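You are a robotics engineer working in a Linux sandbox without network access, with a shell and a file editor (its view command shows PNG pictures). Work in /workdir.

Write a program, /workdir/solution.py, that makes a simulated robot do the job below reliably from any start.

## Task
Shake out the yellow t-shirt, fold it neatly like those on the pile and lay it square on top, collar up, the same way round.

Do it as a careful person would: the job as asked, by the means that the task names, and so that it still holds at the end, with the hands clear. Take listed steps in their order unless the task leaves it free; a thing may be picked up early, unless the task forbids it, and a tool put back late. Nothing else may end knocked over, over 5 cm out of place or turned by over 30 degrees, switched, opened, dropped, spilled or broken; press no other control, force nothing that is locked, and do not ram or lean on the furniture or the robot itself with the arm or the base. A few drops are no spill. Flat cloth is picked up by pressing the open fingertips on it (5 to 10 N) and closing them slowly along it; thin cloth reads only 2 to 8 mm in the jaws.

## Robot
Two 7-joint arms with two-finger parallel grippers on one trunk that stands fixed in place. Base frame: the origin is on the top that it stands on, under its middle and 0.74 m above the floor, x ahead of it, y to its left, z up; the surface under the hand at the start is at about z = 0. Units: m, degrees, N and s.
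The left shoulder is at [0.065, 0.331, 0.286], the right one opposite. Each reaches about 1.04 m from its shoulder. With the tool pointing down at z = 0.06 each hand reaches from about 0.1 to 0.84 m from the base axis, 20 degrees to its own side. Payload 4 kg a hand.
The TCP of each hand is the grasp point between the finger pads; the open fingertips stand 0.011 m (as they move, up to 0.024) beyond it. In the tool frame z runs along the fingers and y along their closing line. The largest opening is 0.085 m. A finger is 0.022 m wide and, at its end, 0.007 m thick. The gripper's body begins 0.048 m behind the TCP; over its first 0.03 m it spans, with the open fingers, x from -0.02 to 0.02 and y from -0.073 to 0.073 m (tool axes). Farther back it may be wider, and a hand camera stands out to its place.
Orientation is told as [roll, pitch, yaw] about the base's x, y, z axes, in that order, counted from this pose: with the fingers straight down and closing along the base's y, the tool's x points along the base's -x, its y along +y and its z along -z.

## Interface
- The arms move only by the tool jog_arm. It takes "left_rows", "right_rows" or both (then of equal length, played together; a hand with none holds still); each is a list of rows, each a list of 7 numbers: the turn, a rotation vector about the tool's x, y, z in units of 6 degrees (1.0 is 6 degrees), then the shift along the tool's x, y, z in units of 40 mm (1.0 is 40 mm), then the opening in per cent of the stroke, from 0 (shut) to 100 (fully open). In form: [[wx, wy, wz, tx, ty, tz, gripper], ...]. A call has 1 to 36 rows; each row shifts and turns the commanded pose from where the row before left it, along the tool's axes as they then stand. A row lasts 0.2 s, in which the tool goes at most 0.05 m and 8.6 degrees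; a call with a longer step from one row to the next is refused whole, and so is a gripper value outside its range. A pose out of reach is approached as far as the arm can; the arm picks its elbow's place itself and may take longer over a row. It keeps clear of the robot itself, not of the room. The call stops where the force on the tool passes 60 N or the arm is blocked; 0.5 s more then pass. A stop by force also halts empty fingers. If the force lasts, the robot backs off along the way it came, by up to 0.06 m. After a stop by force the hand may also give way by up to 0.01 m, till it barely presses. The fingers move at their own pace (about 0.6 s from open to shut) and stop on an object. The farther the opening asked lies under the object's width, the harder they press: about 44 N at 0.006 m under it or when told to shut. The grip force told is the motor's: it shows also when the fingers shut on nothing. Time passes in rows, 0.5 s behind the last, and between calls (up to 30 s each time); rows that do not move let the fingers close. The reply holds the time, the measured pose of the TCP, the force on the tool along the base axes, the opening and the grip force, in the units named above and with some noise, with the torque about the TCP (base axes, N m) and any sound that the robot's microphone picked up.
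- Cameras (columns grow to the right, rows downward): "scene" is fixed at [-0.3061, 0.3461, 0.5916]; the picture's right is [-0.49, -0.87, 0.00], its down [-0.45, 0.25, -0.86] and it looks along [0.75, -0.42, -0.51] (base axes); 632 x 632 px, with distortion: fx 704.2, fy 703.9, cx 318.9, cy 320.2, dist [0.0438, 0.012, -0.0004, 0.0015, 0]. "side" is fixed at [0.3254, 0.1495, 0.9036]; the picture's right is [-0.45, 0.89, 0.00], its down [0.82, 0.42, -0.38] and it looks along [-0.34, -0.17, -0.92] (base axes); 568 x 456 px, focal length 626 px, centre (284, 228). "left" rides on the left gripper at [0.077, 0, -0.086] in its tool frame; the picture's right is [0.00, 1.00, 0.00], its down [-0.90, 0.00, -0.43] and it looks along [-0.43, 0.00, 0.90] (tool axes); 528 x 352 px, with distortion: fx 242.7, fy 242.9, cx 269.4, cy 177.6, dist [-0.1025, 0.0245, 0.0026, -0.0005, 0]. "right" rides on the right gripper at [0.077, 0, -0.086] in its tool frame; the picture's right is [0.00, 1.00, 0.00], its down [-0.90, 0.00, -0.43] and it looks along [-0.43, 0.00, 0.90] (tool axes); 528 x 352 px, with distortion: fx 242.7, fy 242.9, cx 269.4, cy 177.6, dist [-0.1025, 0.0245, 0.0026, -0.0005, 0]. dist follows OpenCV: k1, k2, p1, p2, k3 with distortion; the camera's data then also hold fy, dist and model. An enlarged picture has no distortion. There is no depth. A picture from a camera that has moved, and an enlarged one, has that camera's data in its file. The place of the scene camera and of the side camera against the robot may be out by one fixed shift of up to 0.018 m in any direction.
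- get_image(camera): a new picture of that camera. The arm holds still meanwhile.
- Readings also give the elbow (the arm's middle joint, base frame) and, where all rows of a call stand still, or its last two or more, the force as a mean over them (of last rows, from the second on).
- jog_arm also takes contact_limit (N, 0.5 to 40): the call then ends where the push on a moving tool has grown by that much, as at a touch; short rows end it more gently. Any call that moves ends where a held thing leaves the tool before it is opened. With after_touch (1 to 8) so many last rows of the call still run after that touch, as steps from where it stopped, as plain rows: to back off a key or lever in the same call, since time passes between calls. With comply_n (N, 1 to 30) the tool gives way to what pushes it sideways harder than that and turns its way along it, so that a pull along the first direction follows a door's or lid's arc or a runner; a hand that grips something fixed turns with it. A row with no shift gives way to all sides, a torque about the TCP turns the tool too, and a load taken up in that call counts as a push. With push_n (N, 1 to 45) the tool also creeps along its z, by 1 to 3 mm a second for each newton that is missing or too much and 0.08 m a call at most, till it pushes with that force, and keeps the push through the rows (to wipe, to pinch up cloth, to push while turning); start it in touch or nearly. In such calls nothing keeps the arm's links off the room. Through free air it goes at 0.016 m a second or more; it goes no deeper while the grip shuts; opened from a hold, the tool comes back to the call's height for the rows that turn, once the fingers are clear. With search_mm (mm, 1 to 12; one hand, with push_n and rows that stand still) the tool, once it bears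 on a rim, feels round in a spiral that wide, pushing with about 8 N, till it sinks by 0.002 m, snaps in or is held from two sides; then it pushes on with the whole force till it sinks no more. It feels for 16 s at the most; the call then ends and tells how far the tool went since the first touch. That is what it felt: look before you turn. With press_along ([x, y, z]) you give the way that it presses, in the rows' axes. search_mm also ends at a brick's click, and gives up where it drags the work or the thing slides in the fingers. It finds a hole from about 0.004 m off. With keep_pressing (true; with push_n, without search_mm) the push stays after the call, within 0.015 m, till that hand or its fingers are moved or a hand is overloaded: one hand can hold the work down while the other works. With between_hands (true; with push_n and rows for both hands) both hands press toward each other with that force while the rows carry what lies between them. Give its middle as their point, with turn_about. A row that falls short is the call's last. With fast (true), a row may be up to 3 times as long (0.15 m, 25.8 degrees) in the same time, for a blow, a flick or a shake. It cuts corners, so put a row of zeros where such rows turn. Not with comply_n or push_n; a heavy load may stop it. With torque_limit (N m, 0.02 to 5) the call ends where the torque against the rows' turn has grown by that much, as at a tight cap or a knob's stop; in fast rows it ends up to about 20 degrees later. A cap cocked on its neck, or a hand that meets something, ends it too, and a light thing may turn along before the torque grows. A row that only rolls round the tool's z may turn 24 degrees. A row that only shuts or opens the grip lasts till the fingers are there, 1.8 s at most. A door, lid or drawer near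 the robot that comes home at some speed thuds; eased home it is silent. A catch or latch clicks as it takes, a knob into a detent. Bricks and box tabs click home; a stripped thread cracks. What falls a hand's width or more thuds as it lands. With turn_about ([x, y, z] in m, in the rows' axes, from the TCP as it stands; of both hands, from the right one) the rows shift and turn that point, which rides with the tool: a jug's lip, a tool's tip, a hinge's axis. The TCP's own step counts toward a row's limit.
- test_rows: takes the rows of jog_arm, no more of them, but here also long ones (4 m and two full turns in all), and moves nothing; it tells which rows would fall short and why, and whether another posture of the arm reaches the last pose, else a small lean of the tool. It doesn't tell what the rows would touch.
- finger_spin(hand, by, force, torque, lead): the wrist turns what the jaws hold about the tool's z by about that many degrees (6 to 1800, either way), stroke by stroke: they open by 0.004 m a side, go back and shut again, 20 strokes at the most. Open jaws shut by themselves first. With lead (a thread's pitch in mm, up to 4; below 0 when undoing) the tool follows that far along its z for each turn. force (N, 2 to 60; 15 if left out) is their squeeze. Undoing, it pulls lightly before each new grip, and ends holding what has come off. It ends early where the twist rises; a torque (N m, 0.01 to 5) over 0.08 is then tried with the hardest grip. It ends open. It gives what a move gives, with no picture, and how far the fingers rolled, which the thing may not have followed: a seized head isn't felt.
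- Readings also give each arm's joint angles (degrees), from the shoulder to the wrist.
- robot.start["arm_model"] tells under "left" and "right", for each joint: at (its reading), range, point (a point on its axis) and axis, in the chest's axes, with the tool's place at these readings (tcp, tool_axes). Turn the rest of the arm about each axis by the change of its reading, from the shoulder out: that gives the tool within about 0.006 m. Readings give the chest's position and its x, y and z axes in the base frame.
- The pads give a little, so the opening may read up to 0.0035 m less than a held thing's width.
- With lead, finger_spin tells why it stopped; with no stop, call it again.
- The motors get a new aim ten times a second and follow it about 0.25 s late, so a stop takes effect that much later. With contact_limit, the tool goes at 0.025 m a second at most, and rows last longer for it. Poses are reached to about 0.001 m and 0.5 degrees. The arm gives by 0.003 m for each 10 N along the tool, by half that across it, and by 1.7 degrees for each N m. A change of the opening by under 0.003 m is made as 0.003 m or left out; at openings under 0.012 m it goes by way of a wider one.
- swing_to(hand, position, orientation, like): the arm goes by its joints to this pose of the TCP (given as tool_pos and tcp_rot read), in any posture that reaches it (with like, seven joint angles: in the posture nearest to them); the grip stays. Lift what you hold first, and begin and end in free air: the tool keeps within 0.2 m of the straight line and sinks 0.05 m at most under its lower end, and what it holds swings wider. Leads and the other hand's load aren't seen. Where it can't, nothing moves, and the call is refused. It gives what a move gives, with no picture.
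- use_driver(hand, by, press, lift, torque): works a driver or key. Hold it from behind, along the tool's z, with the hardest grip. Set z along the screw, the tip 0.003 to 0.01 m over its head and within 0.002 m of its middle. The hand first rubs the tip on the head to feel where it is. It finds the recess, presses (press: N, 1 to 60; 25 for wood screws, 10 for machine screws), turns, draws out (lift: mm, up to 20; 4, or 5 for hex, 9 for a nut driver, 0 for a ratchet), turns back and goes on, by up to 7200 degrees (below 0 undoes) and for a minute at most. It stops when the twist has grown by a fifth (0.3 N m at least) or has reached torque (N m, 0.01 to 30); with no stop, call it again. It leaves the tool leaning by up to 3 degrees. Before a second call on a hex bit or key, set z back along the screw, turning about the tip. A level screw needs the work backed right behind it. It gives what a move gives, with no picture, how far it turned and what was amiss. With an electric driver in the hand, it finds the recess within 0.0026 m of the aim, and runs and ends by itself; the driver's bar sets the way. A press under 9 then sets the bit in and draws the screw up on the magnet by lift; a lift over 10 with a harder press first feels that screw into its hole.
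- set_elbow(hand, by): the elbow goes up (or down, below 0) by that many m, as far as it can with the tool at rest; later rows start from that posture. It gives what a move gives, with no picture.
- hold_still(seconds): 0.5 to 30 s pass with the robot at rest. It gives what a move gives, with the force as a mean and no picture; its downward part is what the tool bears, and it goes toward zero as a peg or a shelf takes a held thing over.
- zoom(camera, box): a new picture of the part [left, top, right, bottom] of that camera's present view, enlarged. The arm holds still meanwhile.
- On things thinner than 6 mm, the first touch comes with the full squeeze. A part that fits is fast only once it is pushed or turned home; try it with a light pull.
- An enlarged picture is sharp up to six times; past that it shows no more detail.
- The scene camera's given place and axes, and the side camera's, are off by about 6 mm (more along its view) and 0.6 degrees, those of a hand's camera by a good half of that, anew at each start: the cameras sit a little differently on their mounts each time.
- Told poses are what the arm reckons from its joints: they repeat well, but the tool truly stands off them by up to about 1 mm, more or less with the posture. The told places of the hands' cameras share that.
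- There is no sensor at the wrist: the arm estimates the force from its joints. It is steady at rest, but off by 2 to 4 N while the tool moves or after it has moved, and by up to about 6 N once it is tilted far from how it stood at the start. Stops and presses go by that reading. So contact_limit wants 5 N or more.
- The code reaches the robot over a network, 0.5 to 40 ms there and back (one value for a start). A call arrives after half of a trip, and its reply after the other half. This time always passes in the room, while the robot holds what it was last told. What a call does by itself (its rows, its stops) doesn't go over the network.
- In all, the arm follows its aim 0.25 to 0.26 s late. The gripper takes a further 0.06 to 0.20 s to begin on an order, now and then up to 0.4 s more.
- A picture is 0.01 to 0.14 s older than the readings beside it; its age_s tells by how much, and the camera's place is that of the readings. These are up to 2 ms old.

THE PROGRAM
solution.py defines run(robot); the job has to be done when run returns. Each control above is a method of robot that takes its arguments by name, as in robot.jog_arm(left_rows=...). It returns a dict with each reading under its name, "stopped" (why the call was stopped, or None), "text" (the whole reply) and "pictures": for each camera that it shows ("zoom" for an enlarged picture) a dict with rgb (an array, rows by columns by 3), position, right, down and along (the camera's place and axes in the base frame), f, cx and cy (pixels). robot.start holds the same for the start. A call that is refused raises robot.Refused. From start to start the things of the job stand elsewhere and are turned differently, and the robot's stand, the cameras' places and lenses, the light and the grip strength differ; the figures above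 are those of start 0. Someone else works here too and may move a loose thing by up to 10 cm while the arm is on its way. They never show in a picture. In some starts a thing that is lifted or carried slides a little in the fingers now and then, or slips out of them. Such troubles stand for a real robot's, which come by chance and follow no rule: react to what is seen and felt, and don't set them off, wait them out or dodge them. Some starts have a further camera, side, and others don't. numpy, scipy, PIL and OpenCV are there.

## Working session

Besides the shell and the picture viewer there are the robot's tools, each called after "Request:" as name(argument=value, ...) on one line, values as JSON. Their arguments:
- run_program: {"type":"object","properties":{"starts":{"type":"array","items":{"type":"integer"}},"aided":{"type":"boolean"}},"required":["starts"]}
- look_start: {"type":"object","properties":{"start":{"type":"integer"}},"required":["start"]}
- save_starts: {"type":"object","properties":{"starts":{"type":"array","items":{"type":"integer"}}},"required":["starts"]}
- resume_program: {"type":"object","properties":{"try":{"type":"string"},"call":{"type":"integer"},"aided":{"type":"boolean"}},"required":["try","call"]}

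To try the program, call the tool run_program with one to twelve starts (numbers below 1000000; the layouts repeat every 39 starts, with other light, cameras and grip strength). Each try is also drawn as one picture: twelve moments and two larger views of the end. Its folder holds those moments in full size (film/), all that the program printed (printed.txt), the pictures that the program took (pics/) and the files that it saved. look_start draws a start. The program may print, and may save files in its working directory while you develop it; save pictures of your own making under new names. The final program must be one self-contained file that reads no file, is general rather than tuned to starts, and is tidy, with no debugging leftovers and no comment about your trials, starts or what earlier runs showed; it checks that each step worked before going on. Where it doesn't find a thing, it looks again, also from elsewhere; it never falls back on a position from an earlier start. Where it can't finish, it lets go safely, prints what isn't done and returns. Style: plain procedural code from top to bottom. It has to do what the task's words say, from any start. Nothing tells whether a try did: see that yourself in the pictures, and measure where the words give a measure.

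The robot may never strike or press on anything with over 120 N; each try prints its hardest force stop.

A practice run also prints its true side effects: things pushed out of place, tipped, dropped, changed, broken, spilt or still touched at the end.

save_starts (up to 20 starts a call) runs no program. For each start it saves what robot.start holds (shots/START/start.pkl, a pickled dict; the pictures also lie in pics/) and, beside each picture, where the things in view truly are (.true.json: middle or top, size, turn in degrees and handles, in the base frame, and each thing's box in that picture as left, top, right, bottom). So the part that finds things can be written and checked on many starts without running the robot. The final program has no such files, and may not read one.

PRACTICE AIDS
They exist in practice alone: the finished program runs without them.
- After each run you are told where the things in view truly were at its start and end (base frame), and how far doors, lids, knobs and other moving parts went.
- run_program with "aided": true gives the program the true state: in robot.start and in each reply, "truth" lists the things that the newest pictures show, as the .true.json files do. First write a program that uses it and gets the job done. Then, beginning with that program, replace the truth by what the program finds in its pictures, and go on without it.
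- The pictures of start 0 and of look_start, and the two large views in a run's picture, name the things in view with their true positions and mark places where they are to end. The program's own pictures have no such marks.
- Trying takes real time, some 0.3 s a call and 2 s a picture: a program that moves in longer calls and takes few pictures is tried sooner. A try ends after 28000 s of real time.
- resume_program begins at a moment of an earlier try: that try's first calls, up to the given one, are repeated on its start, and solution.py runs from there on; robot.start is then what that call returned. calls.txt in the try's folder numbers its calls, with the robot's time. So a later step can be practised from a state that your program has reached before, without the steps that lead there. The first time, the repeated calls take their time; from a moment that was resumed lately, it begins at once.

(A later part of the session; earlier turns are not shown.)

```bash
cd /workdir && wc -l src/*.py && cat src/10_head.py src/20_arms.py
```

```text
   97 src/10_head.py
  351 src/20_arms.py
  150 src/30_see.py
  160 src/40_room.py
  147 src/50_shirt.py
  230 src/60_handle.py
  160 src/70_fold.py
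 1295 total
"""Shake out the yellow t-shirt, fold it like those on the pile and lay it on top.

The shirt is hung up by its far ends and laid down again until its hem shows. Held by the hem it is
shaken and laid on its front. Then both sides and the lower half are folded onto its back, and the
parcel is turned over as it is carried onto the pile. Every step starts from a new look.

A pose is seven numbers: the place of the fingertips (x, y, z), a tilt toward x and y on top of the
lean that the arm needs there, the yaw (degrees) and the opening (per cent). A path is an array of
poses. A cost tells in metres how far a path or a place falls short of the room that it needs.
"""
from itertools import product

import cv2
import numpy as np
from scipy.ndimage import map_coordinates
from scipy.spatial.transform import Rotation

HANDS = ("left", "right")
SIDE = {"left": 1, "right": -1}
OTHER = {"left": "right", "right": "left"}
FOOT = {"left": np.array([0.06, 0.33]), "right": np.array([0.06, -0.33])}
SHOULDER_Z, UPPER_ARM, FOREARM, HAND_LENGTH = 0.286, 0.421, 0.314, 0.334
STROKE = 0.085
TIME_LIMIT = 2400  # seconds after which nothing new is begun
TOOL_DOWN = np.diag([-1.0, 1.0, -1.0])
POST = (([-0.03, 0, 0.0], [-0.03, 0, 0.08], 0.052), ([0.03, 0, 0.1], [-0.12, 0, 0.1], 0.04),
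        ([-0.035, 0, 0.1], [-0.15, 0, 0.85], 0.025))  # the trunk's post: ends and radius of its parts

state = {}  # the robot, its last reply and what is known of the room


class Trouble(Exception):
    """A step did not work as it should."""


# ---------------------------------------------------------------- geometry

def unit(degrees):
    angle = np.radians(degrees)
    return np.stack([np.cos(angle), np.sin(angle)], -1)


def bearing(vector):
    return np.degrees(np.arctan2(vector[..., 1], vector[..., 0]))


def wrapped(degrees):
    return (degrees + 180) % 360 - 180


def length(vector):
    return np.sqrt(np.einsum("...i,...i", vector, vector))


def direction(vector):
    return vector / np.maximum(length(vector), 1e-9)[..., None]


def leftward(vector):
    return np.stack([-vector[..., 1], vector[..., 0]], -1)


def over(value):
    return np.maximum(value, 0.0)


def joined(plane, height):
    return np.concatenate([plane, np.broadcast_to(height, plane.shape[:-1])[..., None]], -1)


def gap_to_line(point, start, end):
    """Distance from a point to the stretch between start and end."""
    line = np.subtract(end, start)
    share = np.clip(np.sum((point - start) * line, -1) / np.maximum(np.sum(line * line, -1), 1e-9), 0, 1)
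    return length(start + share[..., None] * line - point)


def placed(frame, points):
    """Table places of points given as (ahead, left) in a frame (x, y, bearing), or in many frames."""
    ahead, points = unit(frame[..., 2])[..., None, :], np.asarray(points)
    return frame[..., None, :2] + points[..., :1] * ahead + points[..., 1:] * leftward(ahead)


def local(frame, places):
    ahead = unit(frame[2])
    return (places - frame[:2]) @ np.array([ahead, leftward(ahead)]).T


def lattice(*steps):
    return np.stack(np.meshgrid(*steps, indexing="ij"), -1).reshape(-1, len(steps))


def resampled(path, at):
    """A path's poses at these, also fractional, places in it."""
    return np.stack([np.interp(at, np.arange(len(path)), column) for column in path.T], -1)


# ---------------------------------------------------------------- what the arms can do

def bends(out, up):
    """Shoulder and elbow angles that put the wrist this far out from the shoulder and above it."""
    span = np.clip(np.hypot(out, up), 0.15, UPPER_ARM + FOREARM - 0.001)
    shoulder = np.arctan2(out, up) - np.arccos((UPPER_ARM ** 2 + span ** 2 - FOREARM ** 2) / (2 * UPPER_ARM * span))
    elbow = np.arccos((span ** 2 - UPPER_ARM ** 2 - FOREARM ** 2) / (2 * UPPER_ARM * FOREARM))
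    return np.degrees(shoulder), np.degrees(elbow)


def limits(span, bend):
    """Cost of this span from shoulder to wrist and this bend of the wrist."""
    return over(span - 0.724) + over(0.26 - span) + 0.004 * over(bend - 108)


def posture(reach, height, lean):
    """Shoulder, elbow and wrist angles of an arm in one upright plane, and the cost of its joint limits."""
    out = reach - HAND_LENGTH * np.sin(np.radians(lean))
    up = height + HAND_LENGTH * np.cos(np.radians(lean)) - SHOULDER_Z
    shoulder, elbow = bends(out, up)
    wrist = 180 - lean - shoulder - elbow
    return shoulder, elbow, wrist, limits(np.hypot(out, up), wrist)


def lean_table():
    """The least outward lean of the tool for each centimetre of reach and height."""
    leans = np.arange(-50.0, 90.0)
    cost = posture(np.arange(130)[:, None, None] / 100, np.arange(90)[:, None] / 100, leans)[3]
    return leans[np.argmin(cost + 1e-4 * np.abs(leans), -1)]


LEAN_TABLE = lean_table()
HAND_BALLS = np.array([[0.25, 0, 0, 0.048], [0.19, 0.05, 0, 0.045], [0.11, 0.06, 0, 0.035], [0.18, 0, 0.02, 0.048],
                       [0.18, 0, -0.02, 0.048], [0.1, 0, 0.03, 0.04], [0.1, 0, -0.03, 0.04],
                       [0.02, 0, 0, 0.025]])  # behind the fingertips, toward the camera, along the jaws; radius
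BALL_RADII = np.r_[0.05, 0.05, 0.05, 0.055, 0.047, 0.047, 0.05, HAND_BALLS[:, 3]]
WANDER = np.r_[0.01, 0.015, 0.025, 0.035, 0.025, 0.015, 0.01, np.zeros(8)]  # more room, as the arm picks its elbow's place


def lean_of(hand, path):
    """The tool's whole lean toward x and y."""
    out = path[..., :2] - FOOT[hand]
    cells = np.reshape([length(out), path[..., 2]], (2, -1)) * 100
    lean = map_coordinates(LEAN_TABLE, cells, order=1, mode="nearest").reshape(path.shape[:-1])
    return lean[..., None] * direction(out) + path[..., 3:5]


def twist_of(hand, path):
    """How far the yaw lies from the middle of the last joint's range."""
    return path[..., 5] - bearing(path[..., :2] - FOOT[hand]) - 180 * SIDE[hand]


def along_jaws(path, lean):
    """The part of a lean that would lift one finger off the table, for the poses that touch it."""
    jaws = unit(path[..., 5] + 90)
    return np.sum(lean * jaws, -1, keepdims=True) * jaws * (path[..., 2:3] < 0.002)


def levelled(hand, path):
    """The path with the arm's own lean taken out of the slope between the fingertips."""
    return path - np.insert(np.zeros(path.shape[:-1] + (5,)), [3, 3], along_jaws(path, lean_of(hand, path) - path[..., 3:5]), -1)


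def tool_axes(hand, path):
    tip = Rotation.from_rotvec(joined(-leftward(lean_of(hand, path)), 0.0), degrees=True)
    return (tip * Rotation.from_rotvec(path[:, 5:6] * [0, 0, 1], degrees=True)).as_matrix() @ TOOL_DOWN


def fingertips(opening):
    """How far the fingertips stand beyond the TCP."""
    return np.interp(opening, [0, 20, 40, 60, 80, 100], [0.024, 0.025, 0.024, 0.021, 0.017, 0.011])


def poses(places, height, jaws, opening=0.0, slope=0.0):
    """Poses over these places with the jaws closing along this bearing and the fingers tilted toward it by slope."""
    tilt = np.asarray(slope)[..., None] * unit(jaws)
    return np.stack(np.broadcast_arrays(places[..., 0], places[..., 1], height, tilt[..., 0], tilt[..., 1], jaws - 90.0, opening), -1)


def polar_poses(hand, azimuth, reach, height, twist, opening=0.0):
    places = FOOT[hand] + np.asarray(reach)[..., None] * unit(azimuth)
    return poses(places, height, azimuth + 180 * SIDE[hand] + twist + 90, opening)


def arm_balls(hand, path):
    """Middles of balls that fill the arm, from the shoulder to the fingertips, cameras included."""
    tip, lean = path[..., :3], np.radians(lean_of(hand, path))
    back = joined(-direction(lean) * np.sin(length(lean))[..., None], np.cos(length(lean)))
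    shoulder, wrist = joined(FOOT[hand], SHOULDER_Z), tip + HAND_LENGTH * back
    out = wrist[..., :2] - FOOT[hand]
    angle = np.radians(bends(length(out), wrist[..., 2] - SHOULDER_Z)[0])
    upper = UPPER_ARM * joined(direction(out) * np.sin(angle)[..., None], np.cos(angle))
    fore, camera, jaws = wrist - shoulder - upper, joined(-unit(path[..., 5]), 0.0), joined(unit(path[..., 5] + 90), 0.0)
    return np.stack([shoulder + upper * share for share in (0, 0.33, 0.67, 1)]
                    + [wrist - fore * share for share in (0.67, 0.33, 0)]
                    + [tip + back * ball[0] + camera * ball[1] + jaws * ball[2] for ball in HAND_BALLS], -2)


def tight(gap):
    """Cost of passing something with this little room."""
    return 5 * over(0.025 - gap) + 0.1 * over(0.09 - gap)


def strain(hand, path):
    """Cost of each pose of one arm: joint limits, walls, the table's edges, the pile, the post and the arms' feet."""
    balls, twist = arm_balls(hand, path), np.abs(twist_of(hand, path))
    shoulder, elbow, wrist, tip = (balls[..., n, :] for n in (0, 3, 6, -1))
    bend = np.degrees(np.arccos(np.clip(np.sum(direction(wrist - elbow) * direction(tip - wrist), -1), -1, 1)))
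    cost = 3 * limits(length(wrist - shoulder), bend) + 0.004 * over(twist - 150) + 1e-5 * twist
    cost += 0.004 * over(np.abs(bearing(wrist - shoulder)) - 168)
    cost += 0.0005 * length(lean_of(hand, path)) * (path[..., 2] < 0.002)
    room = np.concatenate([read_map("wall", balls[..., 2:7, :2]), read_map("edge", balls[..., 7:, :2])], -1)
    cost += tight((room - (BALL_RADII + WANDER)[2:]).min(-1))
    if "pile" in state:
        pile = state["pile"]
        cost += 5 * over(0.055 - beyond_box(pile["frame"], pile["size"], path[..., :2])) * (path[..., 2] < pile["height"])
    feet = tuple((joined(FOOT[arm], 0.0), joined(FOOT[arm], 0.33), 0.05 if arm == hand else 0.07) for arm in HANDS)
    gaps = [gap_to_line(balls[..., 4:, :], start, end) - radius - BALL_RADII[4:] for start, end, radius in POST + feet]
    return cost + tight(np.min(gaps, (0, -1)))


def clash(left, right):
    """Cost of each pair of poses for the arms coming near each other."""
    gaps = length(arm_balls("left", left)[..., None, :] - arm_balls("right", right)[..., None, :, :])
    radii = BALL_RADII + WANDER
    return tight((gaps - radii[:, None] - radii).min((-1, -2)))


def turn_hands(paths):
    """For many paths of one or both hands: the least cost of each, and the paths with the jaws turned for it."""
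    ways = {}
    for hand, path in paths.items():
        halves = np.floor(twist_of(hand, path).mean(-1) / 180)[:, None, None]
        turned = [levelled(hand, path) - (halves + more) * [0, 0, 0, 0, 0, 180, 0] for more in (0, 1)]
        ways[hand] = [(way, strain(hand, way).sum(-1)) for way in turned]
    choices = list(product(*ways.values()))
    costs = np.array([sum(cost for _, cost in choice) for choice in choices])
    if len(paths) == 2:
        costs += [clash(left, right).sum(-1) for (left, _), (right, _) in choices]
    best = costs.argmin(0), np.arange(costs.shape[1])
    return costs[best], {hand: np.array([choice[n][0] for choice in choices])[best] for n, hand in enumerate(paths)}


def pose_costs(paths):
    cost = sum(strain(hand, path) for hand, path in paths.items())
    return cost + clash(paths["left"], paths["right"]) if len(paths) == 2 else cost


def eased(paths):
    """The paths with the tools tilted, pose by pose, wherever that gives the arms more room."""
    first, paths, nudges = paths, dict(paths), lattice([0, -3, 3], [0, -3, 3])[:, None]
    for hand in list(paths) * 12:
        tried, tilts = np.array([paths[hand]] * 9), np.pad(paths[hand][:, 3:5], ((1, 1), (0, 0)), "edge")
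        tried[..., 3:5] += nudges - along_jaws(paths[hand], nudges)
        change = length(tried[..., 3:5] - tilts[2:]) ** 2 + length(tried[..., 3:5] - tilts[:-2]) ** 2
        cost = pose_costs({**paths, hand: tried}) + 3e-4 * length(tried - first[hand]) + 1e-5 * change
        paths[hand] = tried[cost.argmin(0), np.arange(tried.shape[1])]
    return paths


def share_out(paths):
    """Ways to give one or two paths to the hands."""
    if len(paths) == 1:
        return [{hand: paths[0]} for hand in HANDS]
    return [dict(zip(HANDS, order)) for order in (paths, paths[::-1])]


def job_cost(paths):
    return np.min([turn_hands(way)[0] for way in share_out(paths)], 0)


def easiest(ways, extra=0.0):
    """The least cost among ways, each with many paths for its hands, its number and its paths."""
    plans = []
    for way in ways:
        costs, paths = turn_hands(way)
        costs, extras = np.broadcast_arrays(costs, extra)
        number = np.argmin(costs + extras)
        paths = eased({hand: path[number] for hand, path in paths.items()})
        plans.append((pose_costs(paths).sum() + extras[number], number, paths))
    return min(plans, key=lambda plan: plan[0])


# ---------------------------------------------------------------- moving

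def command(name, **arguments):
    """Give the robot an order and keep its reply; only a touch that was asked for may stop it."""
    try:
        state["reply"] = getattr(state["robot"], name)(**arguments)
    except state["robot"].Refused as refusal:
        raise Trouble(f"the robot refused: {refusal}")
    if state["reply"]["stopped"] and "contact_limit" not in arguments:
        raise Trouble(f"the arm was stopped: {state['reply']['stopped']}")


def tool_now(hand):
    reply = state["reply"]
    axes = Rotation.from_euler("xyz", reply[hand + "_tcp_rot"], degrees=True).as_matrix() @ TOOL_DOWN
    return np.array(reply[hand + "_tool_pos"]), axes


def where(hand):
    """The pose that a hand has now."""
    place, axes = tool_now(hand)
    pose = np.r_[place + fingertips(state["opening"][hand]) * axes[:, 2], 0, 0, 0, state["opening"][hand]]
    lean = direction(axes[:2, 2]) * np.degrees(np.arccos(np.clip(-axes[2, 2], -1, 1)))
    upright = Rotation.from_rotvec(joined(leftward(lean), 0.0), degrees=True).as_matrix() @ axes
    pose[3:6] = *(lean - lean_of(hand, pose)), bearing(-upright[:2, 0])
    pose[5] -= 360 * np.round((twist_of(hand, pose) + SIDE[hand] * state["reply"][hand + "_joint angles"][6]) / 360)
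    return pose


def changed(pose, shift=(0.0, 0.0), height=None, opening=None):
    pose = np.array(pose)
    pose[..., :2] += shift
    pose[..., 2] = pose[..., 2] if height is None else height
    pose[..., 6] = pose[..., 6] if opening is None else opening
    return pose


def in_rows(paths, pace, turn):
    """Poses along the hands' paths that lie one row apart."""
    fine = {hand: resampled(path, np.linspace(0, len(path) - 1, 121)) for hand, path in paths.items()}
    effort = np.full(120, 1e-9)
    for hand, path in fine.items():
        axes = Rotation.from_matrix(tool_axes(hand, path))
        turned = np.degrees((axes[:-1].inv() * axes[1:]).magnitude())
        effort = np.max([effort, length(np.diff(path[:, :3], axis=0)) / pace, turned / turn], 0)
    spent = np.r_[0, effort.cumsum()]
    at = np.interp(np.linspace(0, spent[-1], int(np.ceil(spent[-1])) + 1)[1:], spent, np.arange(121))
    return {hand: resampled(path, at) for hand, path in fine.items()}


def move(*steps, pace=0.045, **options):
    """Take the hands through the steps, each of which holds a pose or a path for each moving hand."""
    paths = {hand: where(hand)[None] for hand in steps[0]}
    for step in steps:
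        legs = {hand: np.vstack([paths[hand][-1], step[hand]]) for hand in paths}
        for hand, leg in in_rows(legs, pace, 24 if options.get("fast") else 8).items():
            paths[hand] = np.vstack([paths[hand], leg])
    rows = {}
    for hand, path in paths.items():
        axes = tool_axes(hand, path)
        places = path[:, :3] - fingertips(path[:, 6:]) * axes[:, :, 2]
        before = Rotation.from_matrix(axes[:-1]).inv()
        turns = (before * Rotation.from_matrix(axes[1:])).as_rotvec(degrees=True) / 6
        rows[hand] = np.c_[turns, before.apply(np.diff(places, axis=0)) / 0.04, np.clip(path[1:, 6], 0, 100)]
    count = len(path) - 1
    for part in np.array_split(np.arange(count), 1 if options else (count + 17) // 18):
        state["opening"].update({hand: rows[hand][part[-1], 6] for hand in rows})
        command("jog_arm", **{hand + "_rows": rows[hand][part].tolist() for hand in rows}, **options)
        for hand, path in {} if options else paths.items():
            keep_on_course(hand, path[part[-1] + 1])


def keep_on_course(hand, goal):
    """Check that a hand has got to its goal; in free air, set right an arm that has twisted or fallen short."""
    angles = np.abs(wrapped(np.array(state["reply"][hand + "_joint angles"])))
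    if goal[2] > ground(goal[:2]) + 0.09 and (max(angles[2], angles[4] / 3) > 15 or length(where(hand)[:3] - goal[:3]) > 0.01):
        try:
            swing(hand, goal)
        except Trouble:
            if state["reply"]["stopped"]:
                raise
    if length(where(hand)[:3] - goal[:3]) > 0.03:
        raise Trouble(f"the {hand} hand did not get to its place")


def swing(hand, pose):
    """Go to a pose by the joints, so that the arm ends in its plain, upright posture."""
    axes, out = tool_axes(hand, pose[None])[0], pose[:2] - FOOT[hand]
    shoulder, elbow, wrist, _ = posture(length(out), pose[2], lean_of(hand, pose) @ direction(out))
    angles = [-SIDE[hand] * bearing(out), shoulder, 0, elbow, 0, wrist, -SIDE[hand] * twist_of(hand, pose)]
    command("swing_to", hand=hand, position=(pose[:3] - fingertips(state["opening"][hand]) * axes[:, 2]).tolist(),
            orientation=Rotation.from_matrix(axes @ TOOL_DOWN).as_euler("xyz", degrees=True).tolist(),
            like=[float(angle) for angle in angles])


def arcs(hand, start, goal, clear):
    """Ways round the arm's foot from pose to pose, more or less drawn in and above the height clear."""
    ends, share = np.array([start, goal]), np.linspace(0, 1, 21)
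    out = ends[:, :2] - FOOT[hand]
    azimuth, reach, twist = (np.interp(share, [0, 1], part) for part in (bearing(out), length(out), twist_of(hand, ends)))
    ways, middle = [], np.minimum(4 * np.minimum(share, 1 - share), 1)
    for pull, rise in ((0, 0), (0.08, 0), (0.2, 0), (0.5, 0.45)):
        way = resampled(ends, share)
        drawn = np.maximum(reach - pull * middle, np.minimum(reach, 0.16 if rise else 0.22))
        way[:, [0, 1, 5]] = polar_poses(hand, azimuth, drawn, 0.0, twist)[:, [0, 1, 5]]
        way[:, 2] = np.maximum(way[:, 2], np.maximum(clear, rise * middle))
        ways.append((way, 0.02 * pull))
    return ways


def route(starts, goals, clear):
    """The cost and the paths of the best way for both hands, going together or one after the other."""
    steps = np.arange(41)
    timings = ((steps / 2, steps / 2, 0.0), (steps, steps - 20, 0.003), (steps - 20, steps, 0.003))
    lefts, rights, costs = [], [], []
    for (left, left_cost), (right, right_cost), (left_at, right_at, delay) in product(
            *(arcs(hand, starts[hand], goals[hand], clear) for hand in HANDS), timings):
        lefts.append(resampled(left, left_at))
        rights.append(resampled(right, right_at))
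        costs.append(left_cost + right_cost + delay)
    lefts, rights = np.array(lefts), np.array(rights)
    along = strain("left", lefts) + strain("right", rights) + clash(lefts, rights)
    costs = costs + along.max(-1) - along[:, [0, -1]].max(-1)
    best = costs.argmin()
    return costs[best], {"left": np.vstack([lefts[best], goals["left"]]), "right": np.vstack([rights[best], goals["right"]])}


def rests(hand, twist, opening):
    """Poses all round an arm's foot at which it may wait."""
    azimuth, reach, height = lattice(np.arange(-165, 166, 15), [0.2, 0.3, 0.42], [0.25, 0.33, 0.42]).T
    return polar_poses(hand, azimuth, reach, height, np.clip(twist, -140, 140), opening)


def drawn_in(hand, pose, clear):
    """A pose near the arm's foot, with the twist and the opening of the one given."""
    waits = rests(hand, twist_of(hand, pose), pose[6])
    return waits[np.argmin(strain(hand, waits) + 0.3 * length(waits[:, :2] - FOOT[hand] - [0.1, 0]) + over(clear - waits[:, 2]))]


def travel(goals, clear):
    """Take both hands to their goals through free air, if need be by way of a place where both are drawn in."""
    starts = {hand: where(hand) for hand in HANDS}
    cost, paths = route(starts, goals, clear)
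    plans = [(cost, [paths])]
    for ends in (starts, goals) if cost > 0.04 else ():
        drawn = {hand: drawn_in(hand, changed(ends[hand], opening=goals[hand][6]), clear) for hand in HANDS}
        costs, legs = zip(route(starts, drawn, clear), route(drawn, goals, clear))
        plans.append((sum(costs) + over(pose_costs(drawn) - max(pose_costs(starts), pose_costs(goals))), legs))
    for paths in min(plans, key=lambda plan: plan[0])[1]:
        move({hand: path[0] for hand, path in paths.items()}, paths)


def out_of_the_way(hand, path):
    """Where a hand best waits while the other one follows a path."""
    now = where(hand)
    waits = np.vstack([rests(hand, twist_of(hand, now), now[6]), changed(now, height=max(now[2], 0.25))])
    pair = {hand: waits[:, None], OTHER[hand]: path[None]}
    near = over(0.3 - length(waits[:, None, :2] - path[:, :2]).min(-1))
    cost = strain(hand, waits) + clash(pair["left"], pair["right"]).max(-1) + 0.2 * near
    return waits[np.argmin(cost + 0.02 * length(waits[:, :3] - now[:3]))]


def go_to(paths, clear=0.13):
    """Take the hands to where their paths begin; a hand without one makes room."""
    goals = {hand: paths[hand][0] if hand in paths else out_of_the_way(hand, paths[OTHER[hand]]) for hand in HANDS}
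    travel(goals, clear)
```

```bash
cd /workdir && cat src/30_see.py src/40_room.py
```

```text
# ---------------------------------------------------------------- pictures and top views

def project(picture, points):
    """Column, row and depth of base frame points in a picture."""
    offset = points - np.asarray(picture["position"])
    depth = offset @ np.asarray(picture["along"])
    x = offset @ np.asarray(picture["right"]) / np.maximum(depth, 1e-3)
    y = offset @ np.asarray(picture["down"]) / np.maximum(depth, 1e-3)
    k1, k2, p1, p2, k3 = picture.get("dist", np.zeros(5))
    r2 = np.minimum(x * x + y * y, 3.0)
    gain = 1 + r2 * (k1 + r2 * (k2 + r2 * k3))
    column = picture["cx"] + picture["f"] * (x * gain + 2 * p1 * x * y + p2 * (r2 + 2 * x * x))
    row = picture["cy"] + picture.get("fy", picture["f"]) * (y * gain + p1 * (r2 + 2 * y * y) + 2 * p2 * x * y)
    return np.where(depth > 0.02, column, -1e4), np.where(depth > 0.02, row, -1e4), depth


def arm_points(hand):
    """Foot, shoulder, elbow, wrist, flange and TCP of an arm as it stands."""
    model = state["model"][hand]
    turn, shift, points = np.eye(3), np.array(state["reply"]["chest position"]), []
    for point, axis, at, angle in zip(model["point"], model["axis"], model["at"], state["reply"][hand + "_joint angles"]):
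        points.append(turn @ point + shift)
        joint = Rotation.from_rotvec(direction(np.array(axis)) * (angle - at), degrees=True).as_matrix()
        shift, turn = shift + turn @ (point - joint @ point), turn @ joint
    return np.array([points[0] * [1, 1, 0], points[1], points[3], points[5], points[6], turn @ model["tcp"] + shift])


def with_open_view(picture, hand):
    """A hand camera's picture with, for each pixel, how far it lies from what the robot itself hides."""
    clear = np.ones(picture["rgb"].shape[:2], np.uint8)
    fingers = np.array([[2, 2], [2, 0.2], [0.62, 0.2], [0.5, 0.11], [0.27, 0.11], [0.3, 0.52]])
    fingers = np.vstack([fingers, fingers[::-1] * [-1, 1]])
    cv2.fillPoly(clear, [np.int32(fingers * picture["f"] + [picture["cx"], picture["cy"]])], 0)
    links = list(POST)
    for arm in HANDS:
        points = arm_points(arm)
        links += list(zip(points, points[1:], (0.055, 0.06) if arm == hand else (0.055, 0.06, 0.055, 0.085, 0.095)))
    for start, end, radius in links:
        for column, row, depth in zip(*project(picture, np.linspace(start, end, 24))):
            slant = np.hypot(column - picture["cx"], row - picture["cy"]) / picture["f"]
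            if depth > 0.06 and slant < 1.6:
                cv2.circle(clear, (int(column), int(row)), int(picture["f"] * radius / depth * np.hypot(1, slant)), 0, -1)
    return dict(picture, open=cv2.distanceTransform(np.pad(clear, 1), cv2.DIST_L2, 3)[1:-1, 1:-1])


def snap(hand):
    return with_open_view(state["robot"].get_image(camera=hand)["pictures"][hand], hand)


def grid(frame, half, cell):
    """Table places of a square top view whose columns run ahead and whose rows run to the left in a frame."""
    steps = (np.arange(round(2 * half / cell)) + 0.5) * cell - half
    return placed(np.asarray(frame, float), lattice(steps, steps)[:, ::-1]).reshape(len(steps), len(steps), 2)


def sight(picture, places, height):
    """Column and row of the places in a picture, and how well it shows them: 1 from straight above, 0 not at all."""
    points = joined(places, height)
    column, row, _ = (part.astype(np.float32) for part in project(picture, points))
    steep = (picture["position"][2] - height) / length(points - picture["position"])
    return column, row, np.minimum(cv2.remap(picture["open"], column, row, cv2.INTER_NEAREST) / 8, 1) * steep ** 2


def top_view(pictures, places, height):
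    """Colours of the places at this height, each from the picture that shows it best, and how well that is."""
    colours, best = np.zeros(places.shape[:2] + (3,), np.uint8), np.zeros(places.shape[:2])
    for picture in pictures:
        column, row, worth = sight(picture, places, height)
        colours[worth > best] = cv2.remap(picture["rgb"], column, row, cv2.INTER_LINEAR)[worth > best]
        best = np.maximum(best, worth)
    return colours, best


def viewpoint(places, had, height):
    """The hand and the pose that add most to how well the places have been seen."""
    plans = []
    for hand in HANDS:
        views = lattice(np.arange(-165, 166, 7.5), np.arange(0.2, 0.7, 0.06), [height], np.arange(-140, 141, 35))
        views = polar_poses(hand, *views.T, 100.0)
        axes = tool_axes(hand, views)
        rays = joined(places, 0.0) - (views[:, :3] + axes @ [0.077, 0, -0.097])[:, None]
        right, down, along = np.einsum("npi,nij,kj->knp", rays, axes, [[0, 1, 0], [-0.9, 0, -0.43], [-0.43, 0, 0.9]])
        shown = (np.abs(right) < 0.95 * along) & (down > -0.66 * along) & (down < 0.06 * along)
        gain = over(shown * direction(rays)[..., 2] ** 2 - had).mean(-1)
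        away = length(views[:, :3] - where(hand)[:3]) + np.abs(views[:, 5] - where(hand)[5]) / 300
        worth = gain * (1 - 0.1 * away) - 5 * strain(hand, views)
        plans.append((worth.max(), hand, views[worth.argmax()]))
    return max(plans, key=lambda plan: plan[0])[1:]


def cover(places, pictures=(), enough=0.6, height=0.46):
    """Add pictures from above until they show all these places well, or no better ones can be had."""
    pictures, places = list(pictures), places[::len(places) // 150 + 1]
    had = top_view(pictures, places[None], 0.0)[1][0]
    for _ in range(4):
        missing = np.sum(had < enough)
        if missing <= 0.01 * len(places):
            break
        hand, view = viewpoint(places, np.where(had < enough, had, 0.3 + 0.7 * had), height)
        go_to({hand: view[None]})
        pictures.append(snap(hand))
        before, had = had, top_view(pictures, places[None], 0.0)[1][0]
        if np.sum((had - before)[before < enough]) < 0.03 * missing:
            break
    return pictures


def tints(colours):
    """Shares of red, green and blue in each cell's light."""
    smooth = cv2.GaussianBlur(colours.astype(np.float32), (3, 3), 0) + 1.0
    return np.moveaxis(smooth / smooth.sum(-1, keepdims=True), -1, 0)


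def is_yellow(colours, bluest=0.17):
    red, green, blue = tints(colours)
    return (blue < bluest) & (green > 0.55 * red) & (green < 1.15 * red) & (colours.max(-1) > 20)


def is_red(colours):
    red, green, blue = tints(colours)
    return (red > 0.43) & (green < 0.68 * red) & (blue > 0.55 * green) & (colours.max(-1) > 15)


def morph(mask, operation, size):
    return cv2.morphologyEx(mask.astype(np.uint8), operation, cv2.getStructuringElement(cv2.MORPH_ELLIPSE, (size, size))) > 0


def outline_of(mask):
    """Columns and rows round the largest patch of a mask, anticlockwise as seen from above."""
    outlines = cv2.findContours(mask.astype(np.uint8), cv2.RETR_EXTERNAL, cv2.CHAIN_APPROX_NONE)[0]
    return max(outlines, key=cv2.contourArea)[::-1, 0] if outlines else np.zeros((1, 2), np.int32)


def filled(outline, shape):
    return cv2.fillPoly(np.zeros(shape, np.uint8), [np.int32(outline)], 1) > 0


def depth_inside(mask, cell):
    """Distance to a mask's outline: above zero inside it, below zero outside."""
    mask = mask.astype(np.uint8)
    return (cv2.distanceTransform(mask, cv2.DIST_L2, 5) - cv2.distanceTransform(1 - mask, cv2.DIST_L2, 5)) * cell


def box_round(places, near):
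    """Frame and size of the least rectangle round places, with its bearing as near as can be to the one given."""
    turn = near + (cv2.minAreaRect(np.float32(places))[2] - near + 45) % 90 - 45
    inside = local(np.array([0, 0, turn]), places)
    return np.r_[placed(np.array([0, 0, turn]), [(inside.min(0) + inside.max(0)) / 2])[0], turn], np.ptp(inside, axis=0)


# ---------------------------------------------------------------- the table and the pile

ROOM_HALF, ROOM_CELL, CELL = 1.3, 0.01, 0.002
ROOM = grid([0, 0, 0], ROOM_HALF, ROOM_CELL)
RIM = 0.005  # the outline of a folded shirt lies this far under its top


def read_map(name, places):
    cells = np.clip(((places + ROOM_HALF) / ROOM_CELL).astype(int), 0, len(ROOM) - 1)
    return state[name][cells[..., 1], cells[..., 0]]


def beyond_box(frame, size, places):
    """How far places lie outside a rectangle; below zero inside it."""
    return (np.abs(local(frame, places)) - size / 2).max(-1)


def survey():
    """Pictures all round, from just ahead of the trunk."""
    pictures = [with_open_view(state["reply"]["pictures"][hand], hand) for hand in HANDS]
    for hand in HANDS:
        way = np.sign(twist_of(hand, where(hand)) + 0.01)
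        for twist in (120 * way, 0, -120 * way):
            swing(hand, polar_poses(hand, -40 * SIDE[hand], 0.277, 0.43, twist, 100.0))
            pictures.append(snap(hand))
    return pictures


def map_table(pictures):
    """Note how far each place lies from the table's edges, and from those of them that may have a wall."""
    blue_votes, pale_votes, looks = np.zeros((3,) + ROOM.shape[:2])
    for picture in pictures:
        colours, worth = top_view([picture], ROOM, 0.0)
        red, green, blue = tints(colours)
        seen = (worth > 0) & (colours.max(-1) > 15)
        blue_votes += seen & (blue > red) & (blue > green - 0.02)
        pale_votes += seen & (red > green) & (green > blue) & (red < 0.44)
        looks += seen
    column, row = outline_of(morph(blue_votes > 0.4 * looks, cv2.MORPH_OPEN, 5)).T
    frame, size = box_round(ROOM[row, column], 0.0)
    if size.prod() < 0.4:
        raise Trouble("the table was not found")
    state["edge"], state["wall"] = -beyond_box(frame, size, ROOM), np.ones(looks.shape)
    for axis, sign in product((0, 1), (1, -1)):
        beyond = sign * local(frame, ROOM)[..., axis] - size[axis] / 2
        strip = (beyond > 0.05) & (beyond < 0.3) & (np.abs(local(frame, ROOM)[..., 1 - axis]) < size[1 - axis] / 2)
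        if looks[strip].sum() < 20 or pale_votes[strip].sum() > 0.35 * looks[strip].sum():
            state["wall"] = np.minimum(state["wall"], -beyond)
    state["unseen"] = (looks == 0) & (state["edge"] > -0.15)
    state["free"] = np.min([state["edge"]] + [length(ROOM - foot) - 0.05 for foot in FOOT.values()]
                           + [gap_to_line(ROOM, np.array([0.0, 0.0]), np.array([-0.1, 0.0])) - 0.05], 0)


def pile_top(pictures, places, height):
    colours, worth = top_view(pictures, places, height)
    return is_red(colours) & (worth > 0) & (read_map("edge", places) > 0.02), worth > 0


def spot_pile(pictures):
    """Rough middle of what shows of the pile, or None."""
    top = np.any([pile_top([picture], ROOM, 0.05)[0] for picture in pictures], 0)
    top = filled(outline_of(morph(top, cv2.MORPH_OPEN, 3)), top.shape)
    return ROOM[top].mean(0) if top.sum() * ROOM_CELL ** 2 > 0.002 else None


def height_from_two(pictures, places, find):
    """The height at which a patch looks most alike in the two pictures that show it from the farthest apart."""
    showing = [picture for picture in pictures if find([picture], places, 0.05)[0].mean() > 0.06]
    pairs = list(product(showing, showing))
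    pair = max(pairs, key=lambda two: length(np.subtract(two[0]["position"], two[1]["position"])[:2]), default=None)
    if pair is None or length(np.subtract(pair[0]["position"], pair[1]["position"])[:2]) < 0.1:
        return None
    heights, unlike = np.arange(0.01, 0.2, 0.003), []
    for height in heights:
        (one, one_seen), (two, two_seen) = (find([picture], places, height) for picture in pair)
        both = one_seen & two_seen
        unlike.append(((one ^ two) & both).sum() / (((one | two) & both).sum() + 1))
    return heights[np.argmin(unlike)]


def creases(colours, is_cloth, near, far):
    """How much darker each cell of the cloth, blurred over near cells, is than the cloth over far cells around it."""
    light, cloth = np.log(colours.sum(-1) + 9.0), morph(is_cloth(colours), cv2.MORPH_ERODE, 7) * 1.0
    near, far = (cv2.GaussianBlur(light * cloth, (0, 0), blur) / (cv2.GaussianBlur(cloth, (0, 0), blur) + 1e-6) for blur in (near, far))
    return (far - near) * cloth


def collar_mark(pictures, frame, reach, height, is_cloth):
    """How dark a neckline runs inside the end of a folded shirt that lies this far ahead in the frame."""
    dark = np.clip(creases(top_view(pictures, grid(frame, 0.16, CELL), height)[0], is_cloth, 1.5, 3), -0.04, 0.04)
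    middles = lattice(reach + np.arange(-0.03, 0.012, CELL), np.arange(-0.014, 0.015, CELL))
    necklines = (middles[:, None] - 0.05 * unit(np.linspace(-60, 60, 40)) + 0.16) / CELL
    return map_coordinates(dark, [necklines[..., 1], necklines[..., 0]], order=1).mean(-1).max()


def measure_pile(pictures, middle):
    """Frame (ahead is the collar), size and height of the pile's top, or None if the pictures leave doubt."""
    places = grid([*middle, 0], 0.25, 2 * CELL)
    height = state["pile"]["height"] if "pile" in state else height_from_two(pictures, places, pile_top)
    if height is None:
        return None
    places = grid([*middle, 0], 0.25, CELL)
    top, seen = pile_top(pictures, places, height)
    outline = outline_of(morph(top, cv2.MORPH_OPEN, 7))
    frame, size = box_round(places[outline[:, 1], outline[:, 0]], 0.0)
    if size.min() < 0.15 or size.max() > 0.32 or seen[beyond_box(frame, size, places) < 0.01].mean() < 0.98:
        return None
    ends = [np.r_[frame[:2], wrapped(frame[2] + 90 * size.argmax() + turn)] for turn in (0, 180)]
    marks = [collar_mark(pictures, end, size.max() / 2, height, is_red) for end in ends]
    if np.ptp(size) < 0.008 or max(marks) < 1.3 * min(marks):
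        return None
    return {"frame": ends[np.argmax(marks)], "size": np.sort(size)[::-1], "height": height}


def find_pile(earlier):
    """Look at the pile from close by, searching for it as long as it doesn't show."""
    pictures, middle = [], state["pile"]["frame"][:2] if "pile" in state else spot_pile(earlier)
    for attempt in range(5):
        if middle is None:
            pictures = cover(ROOM[state["unseen"] | (state["edge"] > 0) & ("pile" in state)], pictures, 0.2)
        else:
            places = ROOM[length(ROOM - middle) < 0.17]
            pictures = cover(places, [], 0.7, 0.42 - 0.04 * attempt) + pictures[-2:]
        if "pile" not in state:
            earlier = earlier + pictures
            map_table(earlier)
        middle = spot_pile(pictures)
        pile = None if middle is None else measure_pile(earlier + pictures, middle)
        if pile:
            state["pile"] = pile
            return
    raise Trouble("the pile and its collar were not made out")


def feel_pile():
    """Touch the top of the pile to learn its height."""
    pile = state["pile"]
    above = poses(pile["frame"][:2], pile["height"] + 0.035, np.arange(0.0, 180.0, 15.0)[:, None])
    (hand, (pose,)), = easiest(share_out([above]))[2].items()
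    go_to({hand: changed(pose, height=pose[2] + 0.08)[None]})
    move({hand: pose})
    move({hand: changed(pose, height=0.015)}, contact_limit=6)
    if state["reply"]["stopped"]:
        pile["height"] = where(hand)[2] - RIM
    move({hand: changed(pose, height=pose[2] + 0.08)})


def clutter(places, margin=0.015):
    """Cost of laying cloth on these places, summed over the last axis."""
    pile = state["pile"]
    room = np.minimum(read_map("free", places), beyond_box(pile["frame"], pile["size"] + 0.03, places))
    return (over(margin - room) + 5 * over(-room) + 20 * over(-room - 0.015)).sum(-1)


def ground(place):
    """Height of what cloth lies on at a place."""
    pile = state.get("pile")
    return pile["height"] + RIM + 0.003 if pile and beyond_box(pile["frame"], pile["size"], place) < 0.02 else 0.0
```

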